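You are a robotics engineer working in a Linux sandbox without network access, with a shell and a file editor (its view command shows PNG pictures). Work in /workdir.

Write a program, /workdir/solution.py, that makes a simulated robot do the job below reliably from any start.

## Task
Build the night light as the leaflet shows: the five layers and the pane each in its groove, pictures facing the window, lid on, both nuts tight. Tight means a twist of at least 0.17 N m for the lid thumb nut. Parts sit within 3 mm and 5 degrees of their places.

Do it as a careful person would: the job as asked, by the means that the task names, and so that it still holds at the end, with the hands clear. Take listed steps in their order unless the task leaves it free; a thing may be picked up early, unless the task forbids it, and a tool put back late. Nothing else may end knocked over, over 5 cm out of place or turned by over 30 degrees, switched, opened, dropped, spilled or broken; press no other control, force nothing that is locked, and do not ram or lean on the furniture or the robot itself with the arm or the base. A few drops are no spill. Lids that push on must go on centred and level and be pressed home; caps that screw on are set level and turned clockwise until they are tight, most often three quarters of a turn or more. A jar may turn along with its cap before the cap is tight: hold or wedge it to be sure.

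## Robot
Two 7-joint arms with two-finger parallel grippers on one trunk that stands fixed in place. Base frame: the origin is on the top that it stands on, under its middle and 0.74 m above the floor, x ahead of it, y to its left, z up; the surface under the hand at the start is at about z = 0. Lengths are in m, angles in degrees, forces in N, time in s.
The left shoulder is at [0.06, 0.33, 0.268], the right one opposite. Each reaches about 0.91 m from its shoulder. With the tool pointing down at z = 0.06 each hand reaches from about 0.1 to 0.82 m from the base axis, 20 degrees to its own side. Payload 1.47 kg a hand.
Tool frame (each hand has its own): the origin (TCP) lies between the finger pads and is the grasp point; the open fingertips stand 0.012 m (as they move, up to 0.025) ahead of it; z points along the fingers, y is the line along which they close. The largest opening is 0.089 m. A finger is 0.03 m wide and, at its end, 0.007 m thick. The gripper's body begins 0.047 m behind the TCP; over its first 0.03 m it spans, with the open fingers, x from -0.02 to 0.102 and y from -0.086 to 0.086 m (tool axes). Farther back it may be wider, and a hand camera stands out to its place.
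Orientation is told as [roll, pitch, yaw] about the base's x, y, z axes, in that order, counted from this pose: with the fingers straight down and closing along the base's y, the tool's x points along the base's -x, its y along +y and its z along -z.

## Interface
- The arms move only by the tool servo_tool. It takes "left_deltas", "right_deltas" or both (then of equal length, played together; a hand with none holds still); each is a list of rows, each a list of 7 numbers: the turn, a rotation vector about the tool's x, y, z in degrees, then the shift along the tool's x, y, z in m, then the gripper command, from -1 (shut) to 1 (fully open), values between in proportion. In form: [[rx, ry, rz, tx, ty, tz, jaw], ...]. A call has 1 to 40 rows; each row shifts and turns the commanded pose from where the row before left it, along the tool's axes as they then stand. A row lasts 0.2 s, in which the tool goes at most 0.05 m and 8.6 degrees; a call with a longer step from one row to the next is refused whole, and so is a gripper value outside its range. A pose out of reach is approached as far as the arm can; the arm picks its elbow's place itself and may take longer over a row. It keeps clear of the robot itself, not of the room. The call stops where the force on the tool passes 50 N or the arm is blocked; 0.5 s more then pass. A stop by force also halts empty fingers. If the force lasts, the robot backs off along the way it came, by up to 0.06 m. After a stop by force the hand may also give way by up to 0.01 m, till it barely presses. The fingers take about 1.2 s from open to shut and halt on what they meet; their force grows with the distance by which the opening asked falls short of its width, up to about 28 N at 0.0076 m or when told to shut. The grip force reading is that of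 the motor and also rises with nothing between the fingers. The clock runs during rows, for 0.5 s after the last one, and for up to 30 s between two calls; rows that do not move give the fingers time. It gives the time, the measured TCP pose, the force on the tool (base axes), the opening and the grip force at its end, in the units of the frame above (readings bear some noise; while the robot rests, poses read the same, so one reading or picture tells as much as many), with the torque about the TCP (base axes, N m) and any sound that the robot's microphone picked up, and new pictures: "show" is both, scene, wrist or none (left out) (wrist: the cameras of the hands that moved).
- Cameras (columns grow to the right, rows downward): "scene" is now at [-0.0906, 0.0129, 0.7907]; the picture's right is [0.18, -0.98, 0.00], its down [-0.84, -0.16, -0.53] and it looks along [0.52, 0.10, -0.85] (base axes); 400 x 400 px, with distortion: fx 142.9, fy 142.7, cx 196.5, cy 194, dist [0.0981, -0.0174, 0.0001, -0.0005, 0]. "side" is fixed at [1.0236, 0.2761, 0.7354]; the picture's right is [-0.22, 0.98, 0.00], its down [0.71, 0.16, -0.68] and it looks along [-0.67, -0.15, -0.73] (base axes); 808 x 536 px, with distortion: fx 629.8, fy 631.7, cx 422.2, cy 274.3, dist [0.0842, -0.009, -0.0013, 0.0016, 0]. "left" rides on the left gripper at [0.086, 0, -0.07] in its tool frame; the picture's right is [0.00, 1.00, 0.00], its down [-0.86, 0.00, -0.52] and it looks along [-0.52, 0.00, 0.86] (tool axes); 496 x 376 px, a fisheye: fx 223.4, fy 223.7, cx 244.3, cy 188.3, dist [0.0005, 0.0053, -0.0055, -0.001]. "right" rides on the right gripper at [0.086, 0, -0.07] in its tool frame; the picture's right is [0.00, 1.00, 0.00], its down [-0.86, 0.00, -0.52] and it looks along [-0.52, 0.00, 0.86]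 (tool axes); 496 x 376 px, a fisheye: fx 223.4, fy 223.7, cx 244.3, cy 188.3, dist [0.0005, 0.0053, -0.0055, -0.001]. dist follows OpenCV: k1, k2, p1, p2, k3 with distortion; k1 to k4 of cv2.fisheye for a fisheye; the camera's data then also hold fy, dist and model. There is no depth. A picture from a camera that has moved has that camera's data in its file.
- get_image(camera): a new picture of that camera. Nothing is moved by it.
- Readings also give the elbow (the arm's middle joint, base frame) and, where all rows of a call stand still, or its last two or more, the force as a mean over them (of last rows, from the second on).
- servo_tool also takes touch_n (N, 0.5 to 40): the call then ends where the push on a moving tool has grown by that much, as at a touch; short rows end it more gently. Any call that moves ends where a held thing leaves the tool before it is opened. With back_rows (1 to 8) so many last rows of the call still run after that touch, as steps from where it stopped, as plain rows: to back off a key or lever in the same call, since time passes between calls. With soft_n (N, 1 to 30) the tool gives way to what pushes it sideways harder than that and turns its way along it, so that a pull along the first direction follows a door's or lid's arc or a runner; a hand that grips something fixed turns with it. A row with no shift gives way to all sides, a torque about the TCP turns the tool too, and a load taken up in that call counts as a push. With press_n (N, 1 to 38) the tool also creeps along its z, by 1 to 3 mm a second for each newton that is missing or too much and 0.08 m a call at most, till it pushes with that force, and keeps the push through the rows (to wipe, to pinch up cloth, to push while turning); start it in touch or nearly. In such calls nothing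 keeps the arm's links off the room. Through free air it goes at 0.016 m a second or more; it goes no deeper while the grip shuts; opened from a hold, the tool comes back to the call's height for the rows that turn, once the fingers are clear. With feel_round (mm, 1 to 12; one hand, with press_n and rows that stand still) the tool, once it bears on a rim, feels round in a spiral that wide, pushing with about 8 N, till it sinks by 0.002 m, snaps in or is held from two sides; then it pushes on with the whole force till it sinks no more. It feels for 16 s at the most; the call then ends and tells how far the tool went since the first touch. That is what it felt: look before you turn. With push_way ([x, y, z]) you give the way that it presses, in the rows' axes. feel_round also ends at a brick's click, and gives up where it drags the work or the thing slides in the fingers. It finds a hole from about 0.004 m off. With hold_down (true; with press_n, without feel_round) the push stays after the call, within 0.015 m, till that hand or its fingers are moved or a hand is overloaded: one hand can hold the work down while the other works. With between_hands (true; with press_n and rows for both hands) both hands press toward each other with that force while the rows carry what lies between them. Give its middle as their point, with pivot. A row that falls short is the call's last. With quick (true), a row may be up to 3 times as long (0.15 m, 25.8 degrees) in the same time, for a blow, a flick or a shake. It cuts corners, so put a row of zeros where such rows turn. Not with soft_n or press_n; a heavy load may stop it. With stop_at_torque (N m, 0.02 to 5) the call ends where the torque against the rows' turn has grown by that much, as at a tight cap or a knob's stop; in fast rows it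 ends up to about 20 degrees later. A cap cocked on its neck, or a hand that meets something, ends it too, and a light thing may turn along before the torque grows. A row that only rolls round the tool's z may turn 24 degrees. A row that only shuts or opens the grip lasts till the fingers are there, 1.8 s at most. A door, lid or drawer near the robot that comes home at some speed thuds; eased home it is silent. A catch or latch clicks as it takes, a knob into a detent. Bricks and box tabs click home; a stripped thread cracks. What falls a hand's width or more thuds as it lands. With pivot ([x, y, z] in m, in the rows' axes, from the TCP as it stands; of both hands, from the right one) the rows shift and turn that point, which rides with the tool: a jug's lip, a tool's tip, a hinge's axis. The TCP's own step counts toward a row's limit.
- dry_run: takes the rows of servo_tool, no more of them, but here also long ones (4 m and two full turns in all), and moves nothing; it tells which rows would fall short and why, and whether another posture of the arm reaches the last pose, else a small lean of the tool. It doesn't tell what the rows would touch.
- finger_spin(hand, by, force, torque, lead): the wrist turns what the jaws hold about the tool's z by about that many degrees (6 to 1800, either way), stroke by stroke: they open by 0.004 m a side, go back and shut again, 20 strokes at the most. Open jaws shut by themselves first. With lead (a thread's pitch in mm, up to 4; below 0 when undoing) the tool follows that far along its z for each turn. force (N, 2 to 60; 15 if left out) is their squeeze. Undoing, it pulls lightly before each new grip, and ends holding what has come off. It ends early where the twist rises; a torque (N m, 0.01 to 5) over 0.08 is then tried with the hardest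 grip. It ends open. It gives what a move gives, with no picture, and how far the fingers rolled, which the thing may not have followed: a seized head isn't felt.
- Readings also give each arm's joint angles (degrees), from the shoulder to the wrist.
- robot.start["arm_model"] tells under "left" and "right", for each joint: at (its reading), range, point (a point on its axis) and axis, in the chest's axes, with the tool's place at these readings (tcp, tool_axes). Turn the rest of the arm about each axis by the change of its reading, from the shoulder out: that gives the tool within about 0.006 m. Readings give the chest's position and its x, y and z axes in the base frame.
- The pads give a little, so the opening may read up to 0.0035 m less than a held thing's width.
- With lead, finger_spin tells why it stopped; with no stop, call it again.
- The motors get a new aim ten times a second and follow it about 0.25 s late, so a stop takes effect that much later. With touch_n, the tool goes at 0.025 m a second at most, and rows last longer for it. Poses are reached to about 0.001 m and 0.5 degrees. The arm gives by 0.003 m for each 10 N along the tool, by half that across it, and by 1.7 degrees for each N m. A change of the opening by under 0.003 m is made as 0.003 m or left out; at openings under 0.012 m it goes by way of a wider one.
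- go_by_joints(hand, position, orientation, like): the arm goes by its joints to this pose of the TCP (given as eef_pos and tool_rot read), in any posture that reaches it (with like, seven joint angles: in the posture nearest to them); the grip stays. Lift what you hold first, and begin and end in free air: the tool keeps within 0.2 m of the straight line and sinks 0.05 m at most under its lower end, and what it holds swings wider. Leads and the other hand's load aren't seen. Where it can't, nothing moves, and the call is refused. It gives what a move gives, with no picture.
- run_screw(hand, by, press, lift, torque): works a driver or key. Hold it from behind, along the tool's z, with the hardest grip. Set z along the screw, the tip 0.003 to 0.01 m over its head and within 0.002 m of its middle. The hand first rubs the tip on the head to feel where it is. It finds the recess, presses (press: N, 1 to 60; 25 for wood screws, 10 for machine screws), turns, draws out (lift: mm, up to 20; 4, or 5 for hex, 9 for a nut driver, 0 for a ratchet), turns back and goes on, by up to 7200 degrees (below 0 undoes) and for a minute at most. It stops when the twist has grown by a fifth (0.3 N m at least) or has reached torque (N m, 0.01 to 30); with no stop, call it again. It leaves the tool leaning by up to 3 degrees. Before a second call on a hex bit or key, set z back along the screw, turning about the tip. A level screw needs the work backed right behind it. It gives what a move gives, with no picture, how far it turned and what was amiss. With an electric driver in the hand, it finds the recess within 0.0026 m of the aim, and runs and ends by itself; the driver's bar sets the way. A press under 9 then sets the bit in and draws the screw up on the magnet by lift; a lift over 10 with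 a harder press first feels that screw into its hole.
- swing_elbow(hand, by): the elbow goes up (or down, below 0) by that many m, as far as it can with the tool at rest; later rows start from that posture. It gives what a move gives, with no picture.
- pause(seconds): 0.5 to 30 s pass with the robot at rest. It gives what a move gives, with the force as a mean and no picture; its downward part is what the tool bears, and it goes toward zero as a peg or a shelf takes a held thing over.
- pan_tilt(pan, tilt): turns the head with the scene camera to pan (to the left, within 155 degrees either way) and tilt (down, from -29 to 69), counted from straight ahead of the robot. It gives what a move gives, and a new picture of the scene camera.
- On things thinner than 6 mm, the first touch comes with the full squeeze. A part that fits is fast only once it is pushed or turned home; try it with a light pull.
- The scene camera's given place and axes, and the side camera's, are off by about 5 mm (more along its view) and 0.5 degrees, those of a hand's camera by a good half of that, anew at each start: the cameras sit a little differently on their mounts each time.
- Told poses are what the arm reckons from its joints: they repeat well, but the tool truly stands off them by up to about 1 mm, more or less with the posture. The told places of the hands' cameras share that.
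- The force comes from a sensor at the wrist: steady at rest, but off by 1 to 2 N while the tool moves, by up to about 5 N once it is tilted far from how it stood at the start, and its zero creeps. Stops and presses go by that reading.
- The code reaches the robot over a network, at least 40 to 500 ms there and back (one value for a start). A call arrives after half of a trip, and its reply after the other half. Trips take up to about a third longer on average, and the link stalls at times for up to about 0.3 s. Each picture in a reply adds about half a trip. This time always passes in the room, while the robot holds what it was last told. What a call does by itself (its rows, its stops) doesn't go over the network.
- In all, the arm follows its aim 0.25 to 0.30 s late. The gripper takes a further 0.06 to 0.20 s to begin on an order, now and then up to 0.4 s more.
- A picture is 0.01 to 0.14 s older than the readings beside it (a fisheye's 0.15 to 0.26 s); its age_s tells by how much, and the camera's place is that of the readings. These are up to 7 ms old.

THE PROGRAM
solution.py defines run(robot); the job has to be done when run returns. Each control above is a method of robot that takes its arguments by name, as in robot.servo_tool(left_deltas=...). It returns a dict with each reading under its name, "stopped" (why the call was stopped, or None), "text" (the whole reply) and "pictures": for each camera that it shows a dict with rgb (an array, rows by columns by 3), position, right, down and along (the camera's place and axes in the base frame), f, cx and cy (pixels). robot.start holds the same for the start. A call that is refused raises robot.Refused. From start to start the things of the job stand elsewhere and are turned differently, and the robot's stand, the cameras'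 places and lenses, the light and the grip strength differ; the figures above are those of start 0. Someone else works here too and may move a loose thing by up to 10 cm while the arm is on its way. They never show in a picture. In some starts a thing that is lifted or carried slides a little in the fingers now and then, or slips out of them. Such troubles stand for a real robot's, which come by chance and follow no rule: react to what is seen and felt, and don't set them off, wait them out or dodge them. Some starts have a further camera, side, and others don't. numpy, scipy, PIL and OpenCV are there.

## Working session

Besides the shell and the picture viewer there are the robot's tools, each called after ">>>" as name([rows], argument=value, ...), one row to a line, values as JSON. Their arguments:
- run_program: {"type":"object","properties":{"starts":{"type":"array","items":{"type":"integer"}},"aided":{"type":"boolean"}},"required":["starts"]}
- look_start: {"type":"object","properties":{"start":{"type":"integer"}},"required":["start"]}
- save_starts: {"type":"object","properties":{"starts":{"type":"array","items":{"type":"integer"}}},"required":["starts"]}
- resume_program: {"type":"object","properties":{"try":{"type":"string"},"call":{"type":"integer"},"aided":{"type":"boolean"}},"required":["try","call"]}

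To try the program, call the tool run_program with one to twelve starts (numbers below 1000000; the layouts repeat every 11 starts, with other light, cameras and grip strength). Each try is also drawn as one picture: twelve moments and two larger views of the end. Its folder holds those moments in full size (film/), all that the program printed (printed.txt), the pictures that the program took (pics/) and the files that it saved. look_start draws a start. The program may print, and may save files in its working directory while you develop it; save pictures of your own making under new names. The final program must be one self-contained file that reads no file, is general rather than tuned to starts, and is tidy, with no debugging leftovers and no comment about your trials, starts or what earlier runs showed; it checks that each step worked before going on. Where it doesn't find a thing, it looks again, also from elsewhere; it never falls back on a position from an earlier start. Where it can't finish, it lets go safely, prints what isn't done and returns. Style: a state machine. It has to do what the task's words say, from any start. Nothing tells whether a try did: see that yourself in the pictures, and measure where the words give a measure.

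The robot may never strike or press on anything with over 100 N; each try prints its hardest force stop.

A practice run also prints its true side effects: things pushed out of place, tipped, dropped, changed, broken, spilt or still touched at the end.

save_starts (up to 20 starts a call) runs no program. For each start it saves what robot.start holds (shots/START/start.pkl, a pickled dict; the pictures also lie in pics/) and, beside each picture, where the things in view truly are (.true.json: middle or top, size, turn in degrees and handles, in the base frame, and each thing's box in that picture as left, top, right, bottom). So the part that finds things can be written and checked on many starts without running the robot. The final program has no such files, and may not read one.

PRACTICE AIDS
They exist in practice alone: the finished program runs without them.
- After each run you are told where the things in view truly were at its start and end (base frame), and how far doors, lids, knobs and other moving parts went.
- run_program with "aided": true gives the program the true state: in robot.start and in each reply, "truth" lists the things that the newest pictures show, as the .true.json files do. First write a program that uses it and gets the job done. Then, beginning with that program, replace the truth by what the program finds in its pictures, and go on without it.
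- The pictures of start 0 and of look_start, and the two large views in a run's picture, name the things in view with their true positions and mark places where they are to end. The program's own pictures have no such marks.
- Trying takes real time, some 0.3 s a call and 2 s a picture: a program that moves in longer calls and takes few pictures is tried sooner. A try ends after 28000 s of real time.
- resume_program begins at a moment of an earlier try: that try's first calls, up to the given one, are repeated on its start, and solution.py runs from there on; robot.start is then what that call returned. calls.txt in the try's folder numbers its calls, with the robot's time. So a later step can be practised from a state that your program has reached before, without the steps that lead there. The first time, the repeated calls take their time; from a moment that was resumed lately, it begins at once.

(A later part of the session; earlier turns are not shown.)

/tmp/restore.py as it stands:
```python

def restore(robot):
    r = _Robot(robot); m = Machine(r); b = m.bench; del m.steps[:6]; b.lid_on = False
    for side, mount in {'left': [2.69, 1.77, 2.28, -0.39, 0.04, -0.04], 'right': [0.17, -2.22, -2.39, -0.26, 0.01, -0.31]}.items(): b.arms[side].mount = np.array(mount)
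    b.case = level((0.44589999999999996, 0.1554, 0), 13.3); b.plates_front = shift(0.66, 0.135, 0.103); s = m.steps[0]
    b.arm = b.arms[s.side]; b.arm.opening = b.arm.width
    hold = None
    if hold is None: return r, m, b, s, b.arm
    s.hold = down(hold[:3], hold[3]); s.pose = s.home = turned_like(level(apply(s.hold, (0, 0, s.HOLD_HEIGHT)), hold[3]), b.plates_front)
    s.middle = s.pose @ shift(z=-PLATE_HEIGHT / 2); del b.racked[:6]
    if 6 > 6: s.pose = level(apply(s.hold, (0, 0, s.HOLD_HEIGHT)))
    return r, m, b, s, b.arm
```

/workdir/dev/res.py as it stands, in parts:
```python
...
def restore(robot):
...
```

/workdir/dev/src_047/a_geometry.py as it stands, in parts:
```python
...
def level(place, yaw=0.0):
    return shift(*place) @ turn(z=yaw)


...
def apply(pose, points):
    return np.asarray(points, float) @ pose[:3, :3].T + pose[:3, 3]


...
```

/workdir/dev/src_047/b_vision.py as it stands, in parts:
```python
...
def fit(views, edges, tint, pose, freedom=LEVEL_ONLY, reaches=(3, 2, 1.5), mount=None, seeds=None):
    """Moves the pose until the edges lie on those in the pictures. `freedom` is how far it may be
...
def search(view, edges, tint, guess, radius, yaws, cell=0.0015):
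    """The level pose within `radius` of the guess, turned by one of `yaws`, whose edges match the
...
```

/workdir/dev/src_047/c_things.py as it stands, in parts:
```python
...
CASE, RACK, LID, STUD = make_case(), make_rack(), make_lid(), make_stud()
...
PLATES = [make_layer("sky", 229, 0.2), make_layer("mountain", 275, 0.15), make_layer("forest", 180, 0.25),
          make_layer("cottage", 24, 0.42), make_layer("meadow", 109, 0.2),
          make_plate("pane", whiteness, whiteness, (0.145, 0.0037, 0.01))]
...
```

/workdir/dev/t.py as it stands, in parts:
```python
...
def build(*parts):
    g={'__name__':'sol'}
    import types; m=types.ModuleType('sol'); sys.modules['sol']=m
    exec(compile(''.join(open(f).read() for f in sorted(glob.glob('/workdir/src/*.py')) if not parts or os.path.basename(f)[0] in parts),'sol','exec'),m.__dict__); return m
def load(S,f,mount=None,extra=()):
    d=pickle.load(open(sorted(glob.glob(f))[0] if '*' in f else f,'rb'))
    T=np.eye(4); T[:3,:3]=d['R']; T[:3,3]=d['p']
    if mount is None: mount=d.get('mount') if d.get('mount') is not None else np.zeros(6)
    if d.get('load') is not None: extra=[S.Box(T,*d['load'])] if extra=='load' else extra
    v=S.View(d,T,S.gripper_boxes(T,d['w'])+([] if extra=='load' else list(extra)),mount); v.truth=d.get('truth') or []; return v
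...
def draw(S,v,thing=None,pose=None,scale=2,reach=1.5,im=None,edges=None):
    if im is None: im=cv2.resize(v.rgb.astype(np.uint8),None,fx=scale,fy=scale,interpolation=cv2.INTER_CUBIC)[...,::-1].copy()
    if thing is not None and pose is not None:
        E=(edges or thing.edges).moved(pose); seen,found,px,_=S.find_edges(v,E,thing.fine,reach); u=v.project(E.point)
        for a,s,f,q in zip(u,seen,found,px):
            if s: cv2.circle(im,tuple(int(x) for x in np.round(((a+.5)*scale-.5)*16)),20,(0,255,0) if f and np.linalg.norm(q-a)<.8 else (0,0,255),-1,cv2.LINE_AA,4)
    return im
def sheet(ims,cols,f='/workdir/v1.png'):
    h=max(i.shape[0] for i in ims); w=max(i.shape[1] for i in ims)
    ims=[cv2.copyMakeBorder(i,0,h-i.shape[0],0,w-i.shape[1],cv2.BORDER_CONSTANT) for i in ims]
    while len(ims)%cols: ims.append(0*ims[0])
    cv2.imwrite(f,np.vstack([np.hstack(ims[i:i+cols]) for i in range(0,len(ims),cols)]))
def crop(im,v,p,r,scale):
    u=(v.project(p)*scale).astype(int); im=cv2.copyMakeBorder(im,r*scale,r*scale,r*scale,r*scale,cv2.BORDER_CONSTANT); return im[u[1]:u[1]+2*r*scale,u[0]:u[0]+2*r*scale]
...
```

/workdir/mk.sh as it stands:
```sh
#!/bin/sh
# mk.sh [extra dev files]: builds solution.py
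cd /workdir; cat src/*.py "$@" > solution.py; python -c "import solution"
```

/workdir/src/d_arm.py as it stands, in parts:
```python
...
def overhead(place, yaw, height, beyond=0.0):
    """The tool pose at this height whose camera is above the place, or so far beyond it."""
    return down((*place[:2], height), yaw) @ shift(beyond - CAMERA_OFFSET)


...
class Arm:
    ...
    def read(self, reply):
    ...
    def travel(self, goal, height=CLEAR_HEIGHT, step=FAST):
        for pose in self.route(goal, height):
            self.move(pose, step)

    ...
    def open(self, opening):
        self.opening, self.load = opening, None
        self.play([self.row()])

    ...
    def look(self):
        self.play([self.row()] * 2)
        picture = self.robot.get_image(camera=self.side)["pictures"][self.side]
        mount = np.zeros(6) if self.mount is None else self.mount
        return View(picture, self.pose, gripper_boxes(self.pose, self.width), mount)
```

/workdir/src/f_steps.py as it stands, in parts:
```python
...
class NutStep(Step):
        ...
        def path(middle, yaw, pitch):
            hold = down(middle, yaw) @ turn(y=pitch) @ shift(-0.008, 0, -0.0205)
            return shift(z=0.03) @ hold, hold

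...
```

```bash
cd /workdir/dev && cat > a.py <<'E'
from t import *
S=build('a','b','c')
R='/workdir/runs/060_start127/'
ims=[]
case=S.level((.4574,.1669,0),-4.4)
for n in (5,14):
    v=load(S,R+'v%03d.pkl'%n); p,s=S.fit([v],S.CASE.edges,S.CASE.fine,case,S.ANY_HEIGHT); print(s)
    ims.append(crop(draw(S,v,S.CASE,p,scale=3),v,S.apply(case,(0,0,.11)),140,3))
m=S.PLATES[1]
for n in (15,21):
    v=load(S,R+'v%03d.pkl'%n); g=S.level((.670,.020,.103),0); p,s=S.fit([v],m.edges,m.fine,g); print(s)
    ims.append(crop(draw(S,v,m,p,scale=3),v,S.apply(g,(0,0,0)),140,3))
sheet(ims,2)
E
python a.py
```

```text
0.5303867403314917
0.5688622754491018
0.9777777777777777
0.9777777777777777
```

View /workdir/v1.png

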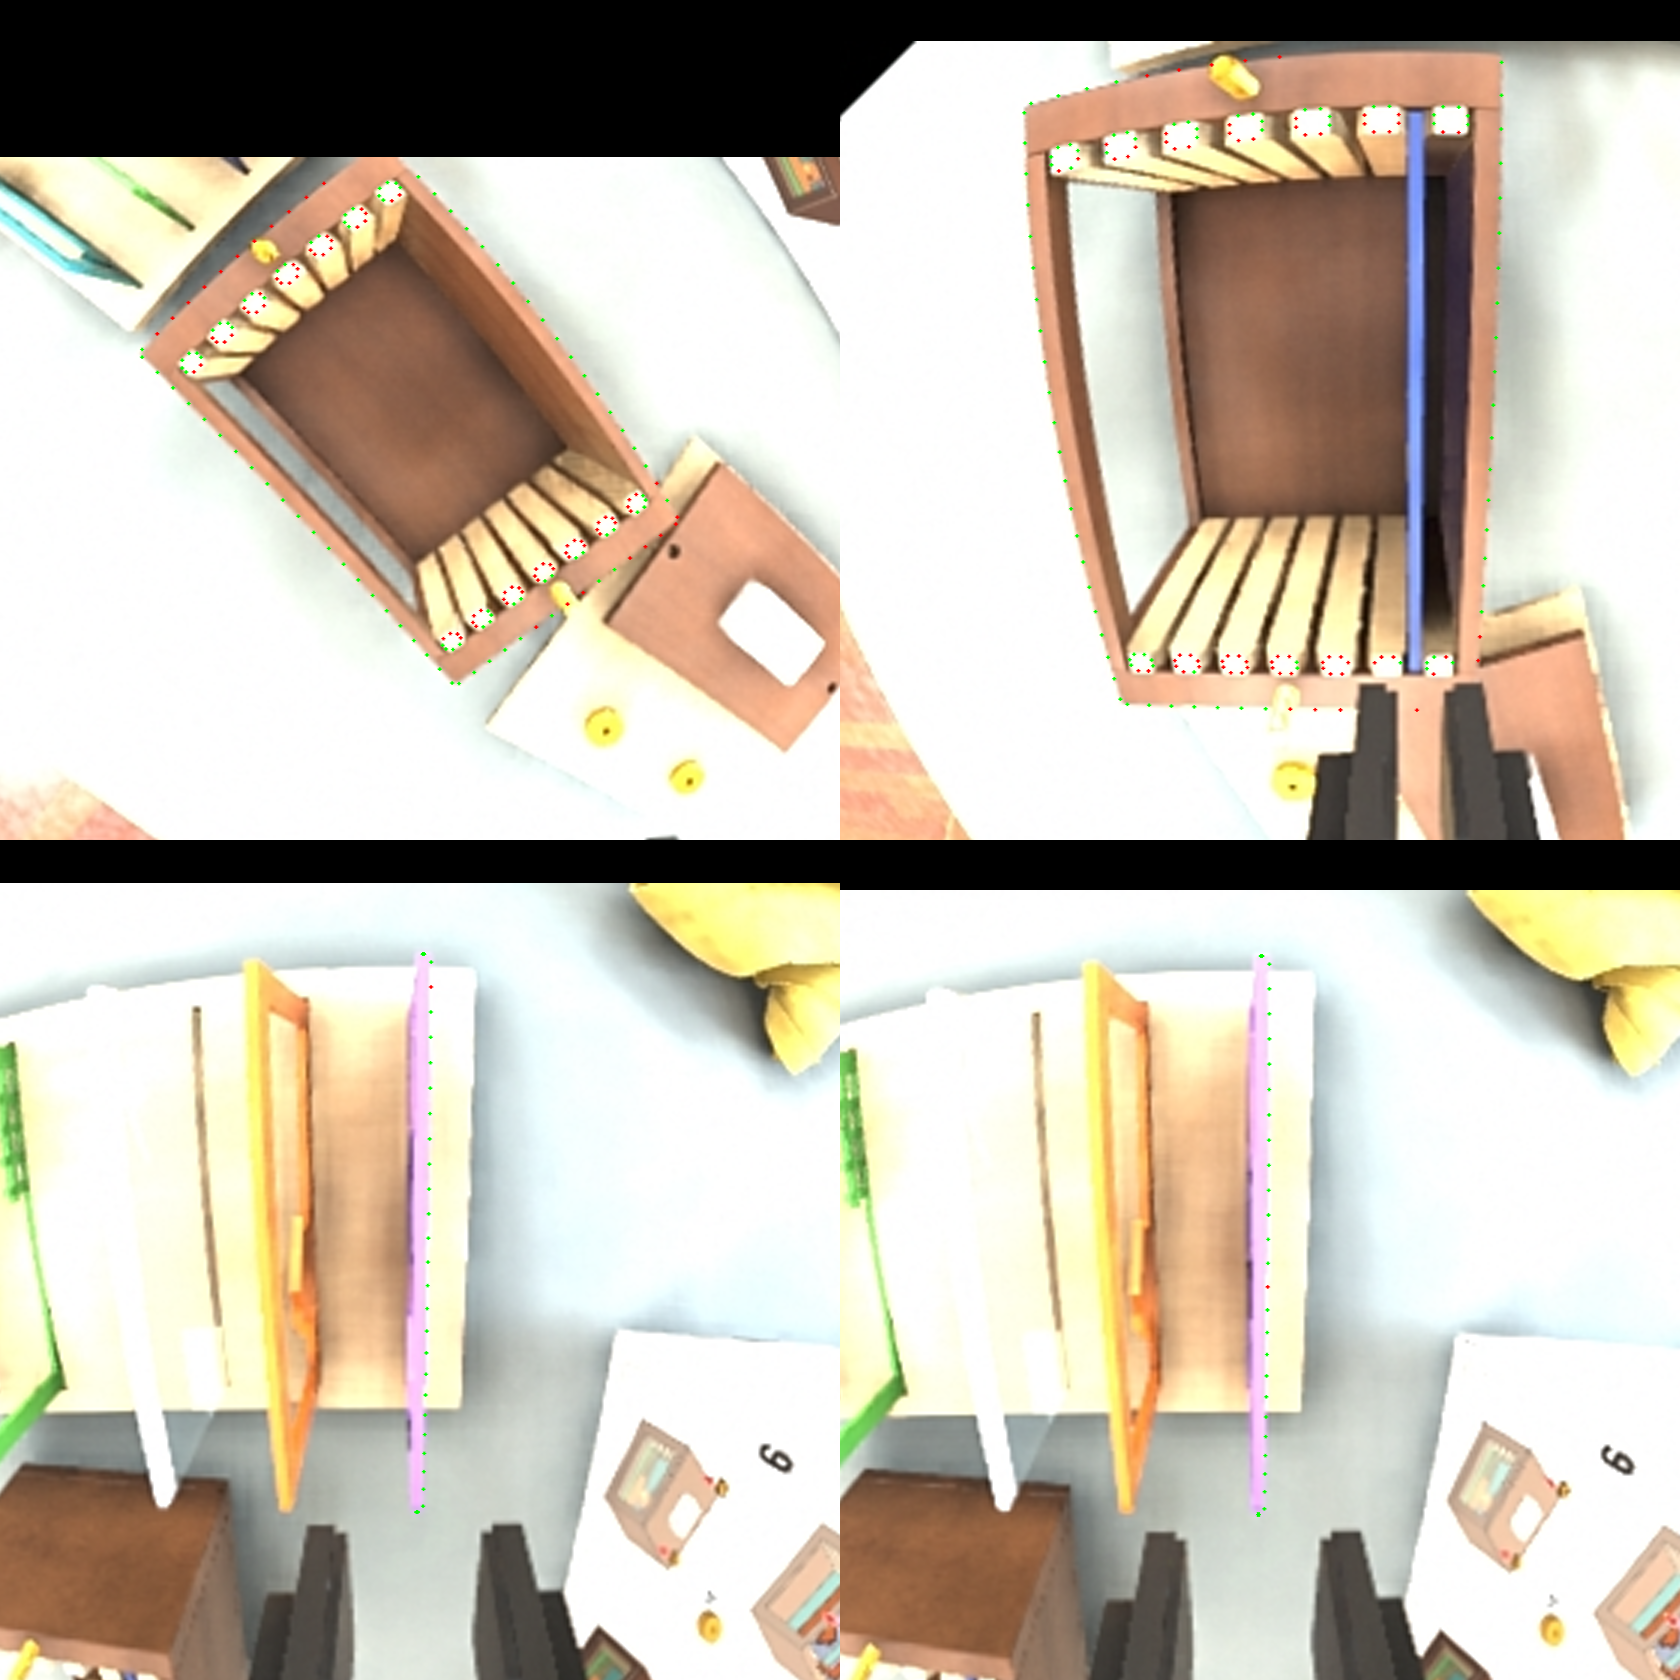

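```bash
cd /workdir/dev && cat > a.py <<'E'
from t import *
import re
rows={}
for d in sorted(glob.glob('/workdir/runs/*_start*')):
    s=int(d.split('start')[1])
    for side in ('left','right'):
        f=sorted(glob.glob(d+'/pics/000_%s.png'%side))
        if f:
            im=cv2.imread(f[0])[60:260,100:400]; rows[s,side]=(np.mean(im.min(axis=2)>250),np.median(im))
for d in glob.glob('/workdir/shots/*'):
    s=int(os.path.basename(d))
    for side in ('left','right'):
        f=sorted(glob.glob(d+'/pics/*_%s.png'%side))
        if f:
            im=cv2.imread(f[0])[60:260,100:400]; rows[s,side]=(np.mean(im.min(axis=2)>250),np.median(im))
print(len(rows))
for side in ('left','right'):
    r=sorted([(round(v[0],2),int(v[1]),k[0]) for k,v in rows.items() if k[1]==side]); print(side,r[-12:]); print(sorted([(b,c) for a,b,c in r])[:10])
E
python a.py; ls ../runs/060_start127/pics | head -5; ls ../shots/3 ../shots/3/pics
```

```text
198
left [(np.float64(0.0), 141, 103), (np.float64(0.0), 142, 110), (np.float64(0.0), 143, 131), (np.float64(0.0), 144, 6), (np.float64(0.0), 146, 16), (np.float64(0.0), 147, 14), (np.float64(0.0), 150, 65), (np.float64(0.0), 150, 107), (np.float64(0.0), 150, 108), (np.float64(0.0), 151, 118), (np.float64(0.0), 153, 8), (np.float64(0.44), 253, 127)]
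[(102, 47), (106, 59), (106, 73), (110, 123), (111, 105), (112, 53), (113, 56), (114, 54), (114, 109), (115, 15)]
right [(np.float64(0.0), 139, 108), (np.float64(0.0), 139, 111), (np.float64(0.0), 139, 131), (np.float64(0.0), 140, 12), (np.float64(0.0), 141, 11), (np.float64(0.0), 146, 16), (np.float64(0.0), 148, 19), (np.float64(0.0), 148, 34), (np.float64(0.0), 148, 67), (np.float64(0.0), 150, 59), (np.float64(0.0), 152, 45), (np.float64(0.0), 157, 60)]
[(103, 71), (105, 3), (106, 128), (107, 47), (107, 61), (108, 10), (109, 43), (111, 121), (112, 30), (112, 116)]
000_left.json
000_left.png
000_right.json
000_right.png
000_scene.json
../shots/3:
pics
start.pkl

../shots/3/pics:
000_left.json
000_left.png
000_left.true.json
000_right.json
000_right.png
000_right.true.json
000_scene.json
000_scene.png
000_scene.true.json
000_side.json
000_side.png
000_side.true.json
```

```bash
cd /workdir/dev && cat > a.py <<'E'
from t import *
R='/workdir/runs/060_start127/pics/'
ims=[cv2.imread(f) for f in sorted(glob.glob(R+'000_*.png'))]
R='/workdir/runs/060_start126/pics/'
ims2=[cv2.imread(f) for f in sorted(glob.glob(R+'000_*.png'))]
sheet([cv2.resize(i,(496,376)) for i in ims[:3]+ims2[:3]],3)
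for run in ('060_start127','059_start64'):
  print([int(np.median(pickle.load(open(f,'rb'))['rgb'][60:260,100:400])) for f in sorted(glob.glob('/workdir/runs/%s/v*.pkl'%run))])
E
python a.py; cat ../runs/060_start127/pics/000_left.json
```

```text
[238, 215, 226, 231, 254, 217, 253, 221, 219, 231, 217, 223, 225, 239, 230, 239, 254, 241, 219, 231, 234, 218, 217, 228, 254, 246, 239, 254, 251, 253, 247, 245, 251, 253, 254, 246, 250, 245, 254, 254, 253, 253, 248, 225, 253, 247, 235, 240, 253, 246, 254, 251, 247, 252, 254, 254, 254, 237, 239, 254, 238, 246, 244, 231, 245, 253, 231, 253, 236, 254, 249, 254, 242, 244, 254, 241, 227, 220, 253, 240, 250, 252, 252, 252, 245, 246, 254, 231, 237, 246, 234, 254, 254, 246, 238, 253, 254, 230]
[117, 100, 116, 119, 134, 126, 120, 112, 113, 124, 112, 123, 109, 113, 109, 112, 127, 118, 107, 105, 140, 111, 111, 109, 143, 110, 104, 106, 155, 116, 117, 108, 141, 114, 121, 118, 117, 109, 106, 109, 106, 118, 116, 111, 112, 97, 85, 106, 120, 129, 107, 108, 104, 120, 125, 104, 128, 128, 111, 108, 118]
{"position": [0.3301, 0.3087, 0.3476], "right": [-0.0008, 1.0, -0.0014], "down": [0.8557, 0.0014, 0.5175], "along": [0.5175, -0.0008, -0.8557], "f": 223.4, "cx": 244.3, "cy": 188.3, "fy": 223.7, "dist": [0.0005, 0.0053, -0.0055, -0.001], "model": "fisheye", "age_s": 0.226}
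```

View /workdir/v1.png

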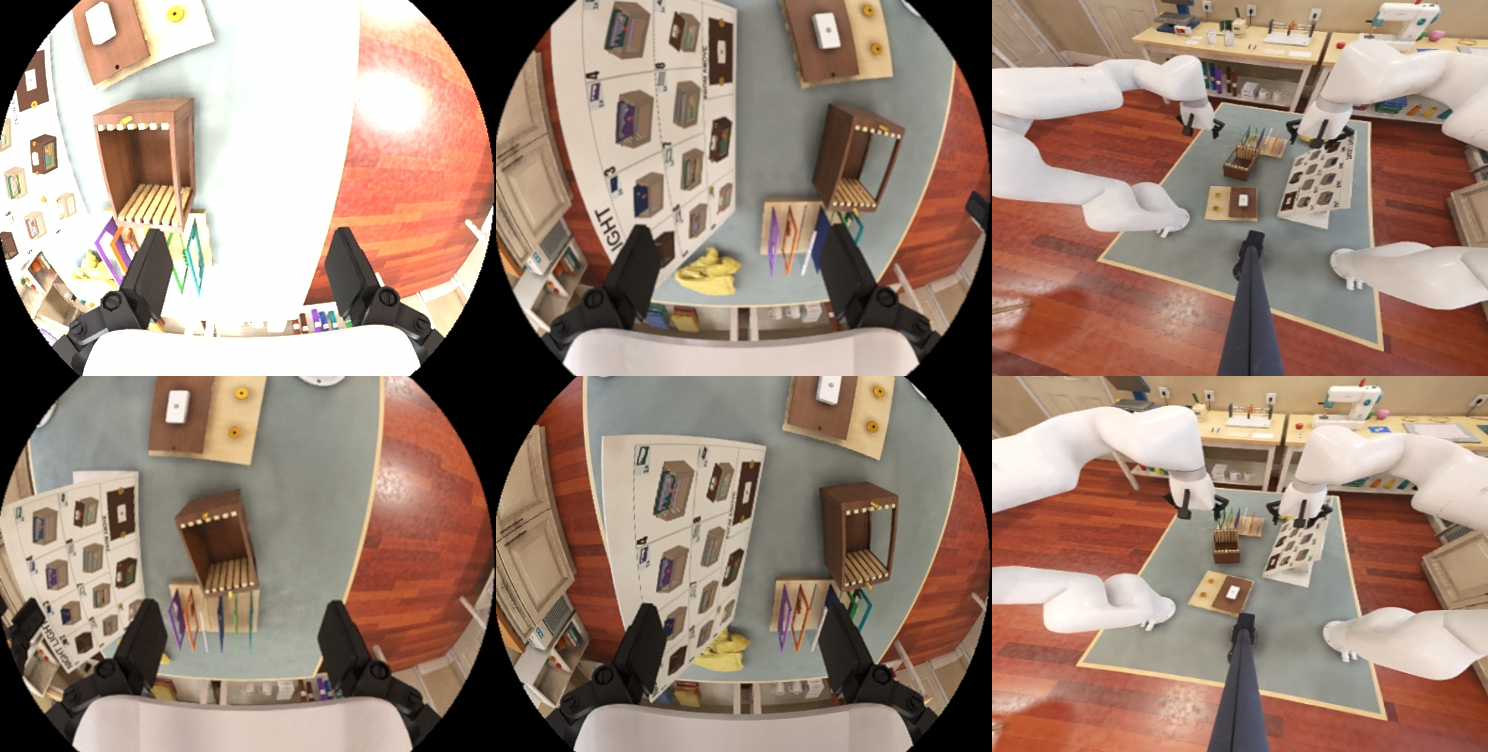

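>>> save_starts(starts=[1000,1001,1002,1003,1004,1005,1006,1007,1008,1009,1010,1011,1012,1013,1014,1015,1016,1017,1018,1019])

```text
shots/1000: start.pkl, pics/000_scene.true.json, pics/000_right.true.json, pics/000_left.true.json, pics/000_side.true.json
shots/1001: start.pkl, pics/000_scene.true.json, pics/000_right.true.json, pics/000_left.true.json, pics/000_side.true.json
shots/1002: start.pkl, pics/000_scene.true.json, pics/000_right.true.json, pics/000_left.true.json, pics/000_side.true.json
shots/1003: start.pkl, pics/000_scene.true.json, pics/000_right.true.json, pics/000_left.true.json, pics/000_side.true.json
shots/1004: start.pkl, pics/000_scene.true.json, pics/000_right.true.json, pics/000_left.true.json, pics/000_side.true.json
shots/1005: start.pkl, pics/000_scene.true.json, pics/000_right.true.json, pics/000_left.true.json, pics/000_side.true.json
shots/1006: start.pkl, pics/000_scene.true.json, pics/000_right.true.json, pics/000_left.true.json, pics/000_side.true.json
shots/1007: start.pkl, pics/000_scene.true.json, pics/000_right.true.json, pics/000_left.true.json, pics/000_side.true.json
shots/1008: start.pkl, pics/000_scene.true.json, pics/000_right.true.json, pics/000_left.true.json, pics/000_side.true.json
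shots/1009: start.pkl, pics/000_scene.true.json, pics/000_right.true.json, pics/000_left.true.json, pics/000_side.true.json
shots/1010: start.pkl, pics/000_scene.true.json, pics/000_right.true.json, pics/000_left.true.json, pics/000_side.true.json
shots/1011: start.pkl, pics/000_scene.true.json, pics/000_right.true.json, pics/000_left.true.json, pics/000_side.true.json
shots/1012: start.pkl, pics/000_scene.true.json, pics/000_right.true.json, pics/000_left.true.json, pics/000_side.true.json
shots/1013: start.pkl, pics/000_scene.true.json, pics/000_right.true.json, pics/000_left.true.json, pics/000_side.true.json
shots/1014: start.pkl, pics/000_scene.true.json, pics/000_right.true.json, pics/000_left.true.json, pics/000_side.true.json
shots/1015: start.pkl, pics/000_scene.true.json, pics/000_right.true.json, pics/000_left.true.json, pics/000_side.true.json
start 1016: the simulator could not run this start; take another
shots/1017: start.pkl, pics/000_scene.true.json, pics/000_right.true.json, pics/000_left.true.json, pics/000_side.true.json
shots/1018: start.pkl, pics/000_scene.true.json, pics/000_right.true.json, pics/000_left.true.json, pics/000_side.true.json
shots/1019: start.pkl, pics/000_scene.true.json, pics/000_right.true.json, pics/000_left.true.json, pics/000_side.true.json
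```

```bash
ls /workdir/shots | wc -l; du -sh /workdir/shots /workdir/runs; df -h /workdir | tail -1
```

```text
56
236M	/workdir/shots
5.3G	/workdir/runs
/dev/vda        252G  7.0G   75G   9% /
```

>>> save_starts(starts=[1020,1021,1022,1023,1024,1025,1026,1027,1028,1029,1030,1031,1032,1033,1034,1035,1036,1037,1038,1039])

```text
shots/1020: start.pkl, pics/000_scene.true.json, pics/000_right.true.json, pics/000_left.true.json, pics/000_side.true.json
shots/1021: start.pkl, pics/000_scene.true.json, pics/000_right.true.json, pics/000_left.true.json, pics/000_side.true.json
shots/1022: start.pkl, pics/000_scene.true.json, pics/000_right.true.json, pics/000_left.true.json, pics/000_side.true.json
shots/1023: start.pkl, pics/000_scene.true.json, pics/000_right.true.json, pics/000_left.true.json, pics/000_side.true.json
shots/1024: start.pkl, pics/000_scene.true.json, pics/000_right.true.json, pics/000_left.true.json, pics/000_side.true.json
shots/1025: start.pkl, pics/000_scene.true.json, pics/000_right.true.json, pics/000_left.true.json, pics/000_side.true.json
shots/1026: start.pkl, pics/000_scene.true.json, pics/000_right.true.json, pics/000_left.true.json, pics/000_side.true.json
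shots/1027: start.pkl, pics/000_scene.true.json, pics/000_right.true.json, pics/000_left.true.json, pics/000_side.true.json
shots/1028: start.pkl, pics/000_scene.true.json, pics/000_right.true.json, pics/000_left.true.json, pics/000_side.true.json
shots/1029: start.pkl, pics/000_scene.true.json, pics/000_right.true.json, pics/000_left.true.json, pics/000_side.true.json
shots/1030: start.pkl, pics/000_scene.true.json, pics/000_right.true.json, pics/000_left.true.json, pics/000_side.true.json
shots/1031: start.pkl, pics/000_scene.true.json, pics/000_right.true.json, pics/000_left.true.json, pics/000_side.true.json
shots/1032: start.pkl, pics/000_scene.true.json, pics/000_right.true.json, pics/000_left.true.json, pics/000_side.true.json
shots/1033: start.pkl, pics/000_scene.true.json, pics/000_right.true.json, pics/000_left.true.json, pics/000_side.true.json
shots/1034: start.pkl, pics/000_scene.true.json, pics/000_right.true.json, pics/000_left.true.json, pics/000_side.true.json
shots/1035: start.pkl, pics/000_scene.true.json, pics/000_right.true.json, pics/000_left.true.json, pics/000_side.true.json
shots/1036: start.pkl, pics/000_scene.true.json, pics/000_right.true.json, pics/000_left.true.json, pics/000_side.true.json
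shots/1037: start.pkl, pics/000_scene.true.json, pics/000_right.true.json, pics/000_left.true.json, pics/000_side.true.json
shots/1038: start.pkl, pics/000_scene.true.json, pics/000_right.true.json, pics/000_left.true.json, pics/000_side.true.json
shots/1039: start.pkl, pics/000_scene.true.json, pics/000_right.true.json, pics/000_left.true.json, pics/000_side.true.json
```

>>> save_starts(starts=[1040,1041,1042,1043,1044,1045,1046,1047,1048,1049,1050,1051,1052,1053,1054,1055,1056,1057,1058,1059])

```text
start 1040: the simulator could not run this start; take another
start 1041: the simulator could not run this start; take another
shots/1042: start.pkl, pics/000_scene.true.json, pics/000_right.true.json, pics/000_left.true.json, pics/000_side.true.json
shots/1043: start.pkl, pics/000_scene.true.json, pics/000_right.true.json, pics/000_left.true.json, pics/000_side.true.json
shots/1044: start.pkl, pics/000_scene.true.json, pics/000_right.true.json, pics/000_left.true.json, pics/000_side.true.json
shots/1045: start.pkl, pics/000_scene.true.json, pics/000_right.true.json, pics/000_left.true.json, pics/000_side.true.json
shots/1046: start.pkl, pics/000_scene.true.json, pics/000_right.true.json, pics/000_left.true.json, pics/000_side.true.json
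shots/1047: start.pkl, pics/000_scene.true.json, pics/000_right.true.json, pics/000_left.true.json, pics/000_side.true.json
shots/1048: start.pkl, pics/000_scene.true.json, pics/000_right.true.json, pics/000_left.true.json, pics/000_side.true.json
shots/1049: start.pkl, pics/000_scene.true.json, pics/000_right.true.json, pics/000_left.true.json, pics/000_side.true.json
shots/1050: start.pkl, pics/000_scene.true.json, pics/000_right.true.json, pics/000_left.true.json, pics/000_side.true.json
start 1051: the simulator could not run this start; take another
shots/1052: start.pkl, pics/000_scene.true.json, pics/000_right.true.json, pics/000_left.true.json, pics/000_side.true.json
shots/1053: start.pkl, pics/000_scene.true.json, pics/000_right.true.json, pics/000_left.true.json, pics/000_side.true.json
shots/1054: start.pkl, pics/000_scene.true.json, pics/000_right.true.json, pics/000_left.true.json, pics/000_side.true.json
shots/1055: start.pkl, pics/000_scene.true.json, pics/000_right.true.json, pics/000_left.true.json, pics/000_side.true.json
shots/1056: start.pkl, pics/000_scene.true.json, pics/000_right.true.json, pics/000_left.true.json, pics/000_side.true.json
shots/1057: start.pkl, pics/000_scene.true.json, pics/000_right.true.json, pics/000_left.true.json, pics/000_side.true.json
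shots/1058: start.pkl, pics/000_scene.true.json, pics/000_right.true.json, pics/000_left.true.json, pics/000_side.true.json
shots/1059: start.pkl, pics/000_scene.true.json, pics/000_right.true.json, pics/000_left.true.json, pics/000_side.true.json
```

>>> save_starts(starts=[1060,1061,1062,1063,1064,1065,1066,1067,1068,1069,1070,1071,1072,1073,1074,1075,1076,1077,1078,1079])

```text
shots/1060: start.pkl, pics/000_scene.true.json, pics/000_right.true.json, pics/000_left.true.json, pics/000_side.true.json
shots/1061: start.pkl, pics/000_scene.true.json, pics/000_right.true.json, pics/000_left.true.json, pics/000_side.true.json
shots/1062: start.pkl, pics/000_scene.true.json, pics/000_right.true.json, pics/000_left.true.json, pics/000_side.true.json
shots/1063: start.pkl, pics/000_scene.true.json, pics/000_right.true.json, pics/000_left.true.json, pics/000_side.true.json
shots/1064: start.pkl, pics/000_scene.true.json, pics/000_right.true.json, pics/000_left.true.json, pics/000_side.true.json
shots/1065: start.pkl, pics/000_scene.true.json, pics/000_right.true.json, pics/000_left.true.json, pics/000_side.true.json
shots/1066: start.pkl, pics/000_scene.true.json, pics/000_right.true.json, pics/000_left.true.json, pics/000_side.true.json
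shots/1067: start.pkl, pics/000_scene.true.json, pics/000_right.true.json, pics/000_left.true.json, pics/000_side.true.json
shots/1068: start.pkl, pics/000_scene.true.json, pics/000_right.true.json, pics/000_left.true.json, pics/000_side.true.json
shots/1069: start.pkl, pics/000_scene.true.json, pics/000_right.true.json, pics/000_left.true.json, pics/000_side.true.json
shots/1070: start.pkl, pics/000_scene.true.json, pics/000_right.true.json, pics/000_left.true.json, pics/000_side.true.json
shots/1071: start.pkl, pics/000_scene.true.json, pics/000_right.true.json, pics/000_left.true.json, pics/000_side.true.json
shots/1072: start.pkl, pics/000_scene.true.json, pics/000_right.true.json, pics/000_left.true.json, pics/000_side.true.json
start 1073: the simulator could not run this start; take another
shots/1074: start.pkl, pics/000_scene.true.json, pics/000_right.true.json, pics/000_left.true.json, pics/000_side.true.json
shots/1075: start.pkl, pics/000_scene.true.json, pics/000_right.true.json, pics/000_left.true.json, pics/000_side.true.json
shots/1076: start.pkl, pics/000_scene.true.json, pics/000_right.true.json, pics/000_left.true.json, pics/000_side.true.json
shots/1077: start.pkl, pics/000_scene.true.json, pics/000_right.true.json, pics/000_left.true.json, pics/000_side.true.json
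shots/1078: start.pkl, pics/000_scene.true.json, pics/000_right.true.json, pics/000_left.true.json, pics/000_side.true.json
shots/1079: start.pkl, pics/000_scene.true.json, pics/000_right.true.json, pics/000_left.true.json, pics/000_side.true.json
```

```bash
cd /workdir/dev && cat > cams.py <<'E'
from t import *
rows={}
for d in sorted(glob.glob('/workdir/runs/*_start*'))+glob.glob('/workdir/shots/*'):
    s=int(d.split('start')[1]) if 'runs' in d else int(os.path.basename(d))
    for side in ('left','right','scene','side'):
        f=sorted(glob.glob(d+'/pics/000_%s.png'%side))
        if f and (s,side) not in rows:
            im=cv2.imread(f[0])[40:260,100:400].astype(np.float32); g=im.mean(axis=2)
            lap=np.abs(cv2.Laplacian(g,-1)); 
            rows[s,side]=(np.median(im),np.percentile(np.hypot(cv2.Sobel(g,-1,1,0),cv2.Sobel(g,-1,0,1)),99)/np.median(im),np.percentile(lap,25),im[...,2].mean()/im[...,0].mean(),im[...,1].mean()/im.mean())
for side in ('left','right','scene','side'):
    print(side,sum(k[1]==side for k in rows))
    for i,n in enumerate(['bright','sharp','noise','r/b','g']):
        r=sorted([(round(float(v[i]),2),k[0]) for k,v in rows.items() if k[1]==side]); print('  ',n,r[:4],r[len(r)//2][0],r[-4:])
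E
python cams.py
```

```text
left 174
   bright [(102.0, 47), (105.0, 1075), (106.0, 59), (106.0, 73)] 128.0 [(153.0, 8), (155.0, 1033), (173.0, 1058), (254.0, 127)]
   sharp [(1.57, 1052), (1.59, 1062), (1.73, 118), (1.74, 44)] 2.62 [(3.33, 1011), (3.34, 110), (3.4, 27), (3.55, 1017)]
   noise [(0.67, 74), (0.67, 123), (0.67, 127), (0.67, 1007)] 1.33 [(2.67, 64), (2.67, 1013), (2.67, 1027), (2.67, 1045)]
   r/b [(1.08, 19), (1.12, 35), (1.13, 11), (1.14, 1007)] 1.26 [(1.38, 1029), (1.39, 45), (1.45, 1038), (1.46, 12)]
   g [(0.97, 6), (0.97, 21), (0.97, 1026), (0.97, 1034)] 1.0 [(1.01, 1032), (1.01, 1059), (1.01, 1075), (1.01, 1077)]
right 174
   bright [(92.0, 1001), (100.0, 1004), (103.0, 71), (103.0, 1007)] 127.0 [(150.0, 59), (152.0, 45), (160.0, 60), (167.0, 1055)]
   sharp [(2.44, 1011), (2.49, 59), (2.51, 38), (2.52, 1062)] 3.69 [(4.54, 128), (4.54, 1076), (4.61, 1077), (4.73, 1035)]
   noise [(1.0, 10), (1.0, 11), (1.0, 31), (1.0, 57)] 1.67 [(3.0, 1067), (3.33, 104), (3.33, 1007), (3.33, 1028)]
   r/b [(1.04, 100), (1.05, 5), (1.05, 1003), (1.05, 1057)] 1.18 [(1.32, 1017), (1.35, 70), (1.36, 19), (1.38, 125)]
   g [(0.99, 3), (0.99, 19), (0.99, 36), (0.99, 70)] 1.01 [(1.02, 1064), (1.02, 1069), (1.02, 1077), (1.03, 46)]
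scene 174
   bright [(117.0, 1018), (121.0, 1021), (122.0, 16), (122.0, 47)] 145.0 [(168.0, 129), (174.0, 52), (174.0, 130), (178.0, 1007)]
   sharp [(2.91, 1023), (2.99, 1002), (3.03, 0), (3.03, 1063)] 3.68 [(4.45, 1028), (4.47, 1045), (4.54, 15), (4.54, 103)]
   noise [(1.33, 22), (1.33, 28), (1.33, 52), (1.33, 63)] 2.0 [(3.33, 1054), (3.33, 1060), (3.67, 116), (3.67, 1039)]
   r/b [(0.95, 131), (1.01, 21), (1.05, 17), (1.07, 1008)] 1.25 [(1.4, 1017), (1.42, 1000), (1.42, 1019), (1.45, 12)]
   g [(0.96, 1000), (0.96, 1009), (0.96, 1021), (0.96, 1052)] 0.99 [(1.0, 1079), (1.01, 17), (1.01, 1008), (1.02, 131)]
side 174
   bright [(54.0, 73), (57.0, 1065), (58.0, 1063), (62.0, 38)] 135.0 [(166.0, 1046), (169.0, 17), (169.0, 125), (188.0, 63)]
   sharp [(2.92, 63), (3.24, 118), (3.35, 28), (3.37, 61)] 4.6 [(11.34, 38), (11.52, 114), (11.6, 1065), (11.72, 1063)]
   noise [(1.0, 35), (1.0, 117), (1.0, 120), (1.0, 1026)] 2.0 [(3.33, 1064), (3.33, 1076), (3.67, 129), (3.67, 1015)]
   r/b [(1.02, 63), (1.06, 68), (1.07, 1028), (1.07, 1059)] 1.21 [(1.44, 55), (1.45, 1001), (1.55, 71), (1.66, 124)]
   g [(0.95, 32), (0.95, 55), (0.95, 71), (0.95, 124)] 0.99 [(1.01, 1059), (1.02, 68), (1.02, 116), (1.03, 22)]
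```

```bash
cd /workdir && cat dev/res.py dev/e24.py dev/e30.py dev/lg.py; rm -rf shots/10[0-9][0-9]/start.pkl; grep -h "TROUBLE" runs/0[345]*/log.txt | sed 's/^ *[0-9.]* #[0-9]* //' | sort | uniq -c | sort -rn | head -20
```

```text
"""res.py RUN CALL extra.py : builds solution.py = src + debug + a restore() of the machine's state from RUN's log + extra"""
import re,sys,subprocess
run,call=sys.argv[1],int(sys.argv[2]); L=[]
def lines(run):
    try: return [l for l in open('/workdir/runs/%s/log.txt'%run) if re.match(r'\s*\S+ #\d+ ',l)]
    except FileNotFoundError: return []
L=[l for l in lines(run) if int(re.search(r'#(\d+)',l).group(1))<=call]
num=lambda s:[float(x) for x in s.split()]
mounts={}; side='left'; case=None; hold=None; step=0; state=None; lid=False; pose=None
for l in L:
    m=re.search(r'look \d+ (\w+)',l)
    if m: side=m.group(1)
    m=re.search(r'fit (case|lid) \[([\d, ]+)\] \[([^\]]*)\] y(\S+) r.*sup (\S+) (?:\[([^\]]*)\])?',l)
    if m:
        p=num(m.group(3))
        if m.group(6): mounts[side]=num(m.group(6))
        if float(m.group(5))>0.6 and (m.group(1)=='case' or p[2]>100): case=(p[0]/1000,p[1]/1000,float(m.group(4)))
    if re.search(r'#\d+ \S.* NEXT',l): step+=1; hold=None
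    m=re.search(r'#\d+ \S.* (PICK|FIND|AIM)$',l.strip())
    if m: state=m.group(1)
    m=re.search(r'felt True \[([^\]]*)\] y(\S+)',l)
    if m and state=='PICK' and hold is None: hold=[x/1000 for x in num(m.group(1))]+[float(m.group(2))]
    m=re.search(r'fit sky layer \[\d+\] \[[^\]]*\] y(\S+)',l)
src=f'''
def restore(robot):
    r = _Robot(robot); m = Machine(r); b = m.bench; del m.steps[:{step}]; b.lid_on = {step>6}
    for side, mount in {mounts}.items(): b.arms[side].mount = np.array(mount)
    b.case = level(({case[0]}, {case[1]}, 0), {case[2]}); b.plates_front = shift(0.66, 0.135, 0.103); s = m.steps[0]
    b.arm = b.arms[s.side]; b.arm.opening = b.arm.width
    hold = {hold}
    if hold is None: return r, m, b, s, b.arm
    s.hold = down(hold[:3], hold[3]); s.pose = s.home = turned_like(level(apply(s.hold, (0, 0, s.HOLD_HEIGHT)), hold[3]), b.plates_front)
    s.middle = s.pose @ shift(z=-PLATE_HEIGHT / 2); del b.racked[:{step}]
    if {step} > 6: s.pose = level(apply(s.hold, (0, 0, s.HOLD_HEIGHT)))
    return r, m, b, s, b.arm
'''
open('/tmp/restore.py','w').write(src); print(step,mounts,case,hold)
subprocess.run(['/workdir/mk.sh','dev/debug.py','/tmp/restore.py',*sys.argv[3:]])

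def run(robot):
    r, m, b, s, arm = restore(robot)
    n = len(m.steps); nxt = Machine.next
    def stop_after(mm):
        st = nxt(mm); return State.DONE if s not in mm.steps else st
    Machine.next = stop_after
    m.run(); _log('END cpu %.0f' % _tm.process_time())

def run(robot):
    # simulated drops: a plate is let go during the carry
    r = _Robot(robot); m = Machine(r); rng = np.random.default_rng(int(abs(robot.start['left_joint angles'][0] * 1000 + robot.start['right_joint angles'][0] * 10)))
    first = int(rng.integers(0, 6)); done = set(); move = Arm.move
    class Stop(Exception): pass
    def dropping(arm, goal, step=FAST):
        s = m.steps[0]; k = 9 - len(m.steps)
        if k > 5: raise Stop
        if arm.load is None or k < first or k in done or step != 0.02: return move(arm, goal, step)
        done.add(k); rows = arm.rows(arm.aim, goal, step); n = int(rng.integers(3, len(rows) + 1))
        for row in rows[n - 1:]: row[6] = 2 * 0.007 / FULL_OPENING - 1
        arm.load = None; arm.opening = 0.007; arm.play(rows[:n + 2]); arm.play([arm.row()] * 8); at = _NOW[1]; move(arm, at_height(arm.aim, 0.32)); arm.look()
        t = [t for t in r.reply['truth'] if t['name'].endswith(s.name)]
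        t = t and (np.round(apply(inverse(m.bench.case), t[0]['centre']) * 1000), round(wrap(t[0]['yaw'] - yaw_of(m.bench.case) - 180)), t[0]['tilt'])
        print('DROP', s.name, n, len(rows), t, 'call', at)
        if not t or t[2] > 3 or t[0][2] > 64 or abs(t[0][1] - 1000 * s.seat[1, 3]) > 4: raise Stop
        raise Trouble('dropped')
    Arm.move = dropping
    try: m.run()
    except Stop: pass
"""lg.py RUN name [from] : compact log: states, with the last truth of the named thing before each"""
import sys,re,glob
f=sorted(glob.glob('/workdir/runs/%s*/log.txt'%sys.argv[1]))[0]; name=sys.argv[2]; lo=int(sys.argv[3]) if len(sys.argv)>3 else 0; hi=int(sys.argv[4]) if len(sys.argv)>4 else 1e9
last={}; shown={}
for l in open(f):
    m=re.match(r'\s*\S+ #(\d+) (.*)',l)
    if not m: continue
    n,t=int(m.group(1)),m.group(2)
    k=re.search(r'TRUTH .*(%s|rack)[a-z ]*(\(.*)'%name,t)
    if k: last[k.group(1)]=k.group(2)
    if not lo<=n<=hi: continue
    if t[0]!=' ' and (name in t or 'TROUBLE' in t or 'END' in t) or re.match(r'\s*(FALLEN|END|DRAGGED|NUT|short)',t):
        new=' '.join('%s%s'%(k[:4],v) for k,v in last.items() if shown.get(k)!=v); shown=dict(last)
        print('#%d'%n,re.sub(r'array|\s\s+',' ',t.strip())[:120],'|',new)
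      6 TROUBLE it doesn't sit in the hand as it should -> AIM
      4 TROUBLE the right hand didn't get where it should -> FIND
      4 TROUBLE the left hand finds no sky layer within its reach -> FIND
      4 TROUBLE the left hand finds no nut within its reach -> FIND
      4 TROUBLE it slipped out of the fingers -> FIND
      3 TROUBLE the right hand finds no nut within its reach -> FIND
      3 TROUBLE the left hand finds no meadow layer within its reach -> FIND
      3 TROUBLE the left hand didn't get where it should -> FIND
      3 TROUBLE the fingers met something on their way down -> FIND
      3 TROUBLE it isn't where it was -> FIND
      2 TROUBLE the right hand has no room to right it -> FIND
      2 TROUBLE it doesn't sit in the hand as it should -> PUT_BACK
      1 TROUBLE the right hand finds no nut within its reach -> FINISH
      1 TROUBLE the left hand finds no sky layer within its reach -> FINISH
      1 TROUBLE the left hand finds no meadow layer within its reach -> FINISH
      1 TROUBLE it slipped out of the fingers -> CHECK
      1 TROUBLE it isn't home in its groove -> FIND
      1 TROUBLE it doesn't sit in the hand as it should -> REGRIP
```

```bash
cd /workdir && sed -n '115,118p' runs/060_start120/calls.txt | cut -c1-200; cat runs/060_start12[0-68]/printed.txt | grep DROP
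cat > dev/res2.py <<'E'
"""res2.py extra.py RUN/CALL ... : like res.py, for several moments at once (keyed by the robot's time)"""
import sys,subprocess,re
out='_RESTORE = {}\n'
for rc in sys.argv[2:]:
    run,call=rc.split('/'); subprocess.run(['python','/workdir/dev/res.py',run,call],capture_output=True)
    t=[float(l.split()[0]) for l in open('/workdir/runs/%s/log.txt'%run) if re.match(r'\s*\S+ #\d+ ',l) and int(re.search(r'#(\d+)',l).group(1))<=int(call)][-1]
    tr=[re.search(r'\((.*)\)',l).group(1) for l in open('/workdir/runs/%s/log.txt'%run) if 'TRUTH layer rack' in l][0]
    line=[l for l in open('/workdir/runs/%s/calls.txt'%run) if re.match(r'\s*%s\b'%call,l)][0]
    t=float(re.search(r'([\d.]+) s',line).group(1))
    out+=open('/tmp/restore.py').read()+'_RESTORE[%r] = restore\n'%t; print(rc,t)
out+='def restore(robot): return _RESTORE[min(_RESTORE, key=lambda t: abs(t - robot.start["time_s"]))](robot)\n'
open('/tmp/restore2.py','w').write(out)
subprocess.run(['/workdir/mk.sh','dev/debug.py','/tmp/restore2.py',sys.argv[1]])
E
cat > dev/e31.py <<'E'

def run(robot):
    r, m, b, s, arm = restore(robot)
    arm.open(0.024)
    for side in (1, -1):
        arm.travel(overhead(apply(b.case, (0, side * 0.13, 0)), 180, 0.27, 0.04), 0.27); arm.look()
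E
python dev/res2.py dev/e31.py 060_start120/117 060_start124/60 060_start128/200 060_start126/107 060_start121/145 060_start122/63 060_start123/119 051_start61/57
```

```text
115 199.9 s servo_tool
116 204.1 s servo_tool
117 206.7 s servo_tool
118 208.2 s servo_tool
DROP forest layer 13 13 (array([ 10.,  -8., 124.]), -1, 40) call 117
DROP cottage layer 12 12 (array([-22.,  12.,  85.]), -87, 90) call 145
DROP sky layer 10 12 (array([-17., -46.,  85.]), -90, 90) call 63
DROP forest layer 9 12 (array([-11.,  40.,  38.]), -82, 90) call 119
DROP sky layer 9 10 (array([ 11., -39., 127.]), 0, 41) call 60
DROP sky layer 5 12 (array([174., 118.,  62.]), 120, 90) call 59
DROP forest layer 10 12 (array([  1., -10.,  98.]), -9, 65) call 107
DROP meadow layer 10 12 (array([ 11.,  21., 126.]), -14, 47) call 200
060_start120/117 206.7
060_start124/60 96.3
060_start128/200 339.8
060_start126/107 143.7
060_start121/145 253.0
060_start122/63 85.7
060_start123/119 193.2Traceback (most recent call last):
  File "/workdir/dev/res2.py", line 7, in <module>
    tr=[re.search(r'\((.*)\)',l).group(1) for l in open('/workdir/runs/%s/log.txt'%run) if 'TRUTH layer rack' in l][0]
       ~~~~~~~~~~~~~~~~~~~~~~~~~~~~~~~~~~~~~~~~~~~~~~~~~~~~~~~~~~~~~~~~~~~~~~~~~~~~~~~~~~~~~~~~~~~~~~~~~~~~~~~~~~~~^^^
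IndexError: list index out of range
```

```bash
cd /workdir && sed -i '/tr=\[/d' dev/res2.py && python dev/res2.py dev/e31.py 060_start120/117 060_start124/60 060_start128/200 060_start126/107 060_start121/145 060_start122/63 060_start123/119 051_start61/57 | tail -1; tail -3 runs/060_start120/calls.txt; ls runs | tail -2
```

```text
051_start61/57 69.5
118 208.2 s servo_tool
119 209.6 s servo_tool
120 210.1 s get_image
060_start130
060_start131
```

>>> resume_program(try="060_start120", call=117, aided=true)

```text
start 120: the program ran to its end; ended at 218 s after 8 calls; force stops 0; side effects: none; picture: runs/065_start120/film.png
truly, at the start (base frame, m): night light case middle [0.432, 0.175, 0.066], turned -179.0 degrees; sky layer middle [0.67, 0.134, 0.054], turned -180.0 degrees; mountain layer middle [0.67, 0.02, 0.054], turned -180.0 degrees; forest layer middle [0.67, 0.21, 0.054], turned -180.0 degrees; cottage layer middle [0.67, 0.058, 0.054], turned -180.0 degrees; meadow layer middle [0.67, 0.172, 0.054], turned -180.0 degrees; night light pane middle [0.67, 0.096, 0.054], turned -180.0 degrees; lamp lid middle [0.185, 0.081, 0.03], turned 168.0 degrees; lid thumb nut middle [0.247, 0.18, 0.013], turned 78.0 degrees; lid thumb nut middle [0.169, 0.197, 0.013], turned 78.0 degrees; night light leaflet middle [0.495, -0.138, 0.133], turned 173.0 degrees; lamp lid board middle [0.195, 0.125, 0.008], turned 168.0 degrees
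truly, at the end (base frame, m): night light case middle [0.432, 0.175, 0.066], turned -179.0 degrees; sky layer middle [0.432, 0.137, 0.062], turned -179.0 degrees; mountain layer middle [0.432, 0.152, 0.062], turned -178.0 degrees; forest layer middle [0.443, 0.167, 0.124], turned -180.0 degrees; cottage layer middle [0.67, 0.058, 0.054], turned 180.0 degrees; meadow layer middle [0.67, 0.172, 0.054], turned 180.0 degrees; night light pane middle [0.67, 0.096, 0.054], turned 180.0 degrees; lamp lid middle [0.185, 0.081, 0.03], turned 168.0 degrees; lid thumb nut middle [0.247, 0.18, 0.013], turned 78.0 degrees; lid thumb nut middle [0.169, 0.197, 0.013], turned 78.0 degrees; night light leaflet middle [0.495, -0.138, 0.133], turned 173.0 degrees; lamp lid board middle [0.195, 0.125, 0.008], turned 168.0 degrees; layer rack middle [0.67, 0.115, 0.008], turned 180.0 degrees
```

>>> resume_program(try="060_start124", call=60, aided=true)

```text
start 124: the program ran to its end; ended at 110 s after 8 calls; force stops 0; side effects: none; picture: runs/066_start124/film.png
truly, at the start (base frame, m): night light case middle [0.462, 0.128, 0.066], turned -162.0 degrees; sky layer middle [0.67, 0.138, 0.054], turned -179.0 degrees; mountain layer middle [0.672, 0.024, 0.054], turned -179.0 degrees; forest layer middle [0.668, 0.214, 0.054], turned -179.0 degrees; cottage layer middle [0.671, 0.062, 0.054], turned -179.0 degrees; meadow layer middle [0.669, 0.176, 0.054], turned -179.0 degrees; night light pane middle [0.671, 0.1, 0.054], turned -179.0 degrees; lamp lid middle [0.24, 0.124, 0.03], turned -174.0 degrees; lid thumb nut middle [0.268, 0.238, 0.013], turned 96.0 degrees; lid thumb nut middle [0.189, 0.229, 0.013], turned 96.0 degrees; night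 light leaflet middle [0.422, -0.154, 0.133], turned -175.0 degrees; lamp lid board middle [0.235, 0.169, 0.008], turned -174.0 degrees
truly, at the end (base frame, m): night light case middle [0.462, 0.128, 0.066], turned -162.0 degrees; sky layer middle [0.484, 0.094, 0.127], turned -162.0 degrees; mountain layer middle [0.672, 0.024, 0.054], turned -179.0 degrees; forest layer middle [0.668, 0.214, 0.054], turned -179.0 degrees; cottage layer middle [0.671, 0.062, 0.054], turned -179.0 degrees; meadow layer middle [0.669, 0.176, 0.054], turned -179.0 degrees; night light pane middle [0.671, 0.1, 0.054], turned -179.0 degrees; lamp lid middle [0.24, 0.124, 0.03], turned -174.0 degrees; lid thumb nut middle [0.268, 0.238, 0.013], turned 96.0 degrees; lid thumb nut middle [0.189, 0.229, 0.013], turned 96.0 degrees; night light leaflet middle [0.422, -0.154, 0.133], turned -175.0 degrees; layer rack middle [0.67, 0.119, 0.008], turned -179.0 degrees; lamp lid board middle [0.235, 0.169, 0.008], turned -174.0 degrees
```

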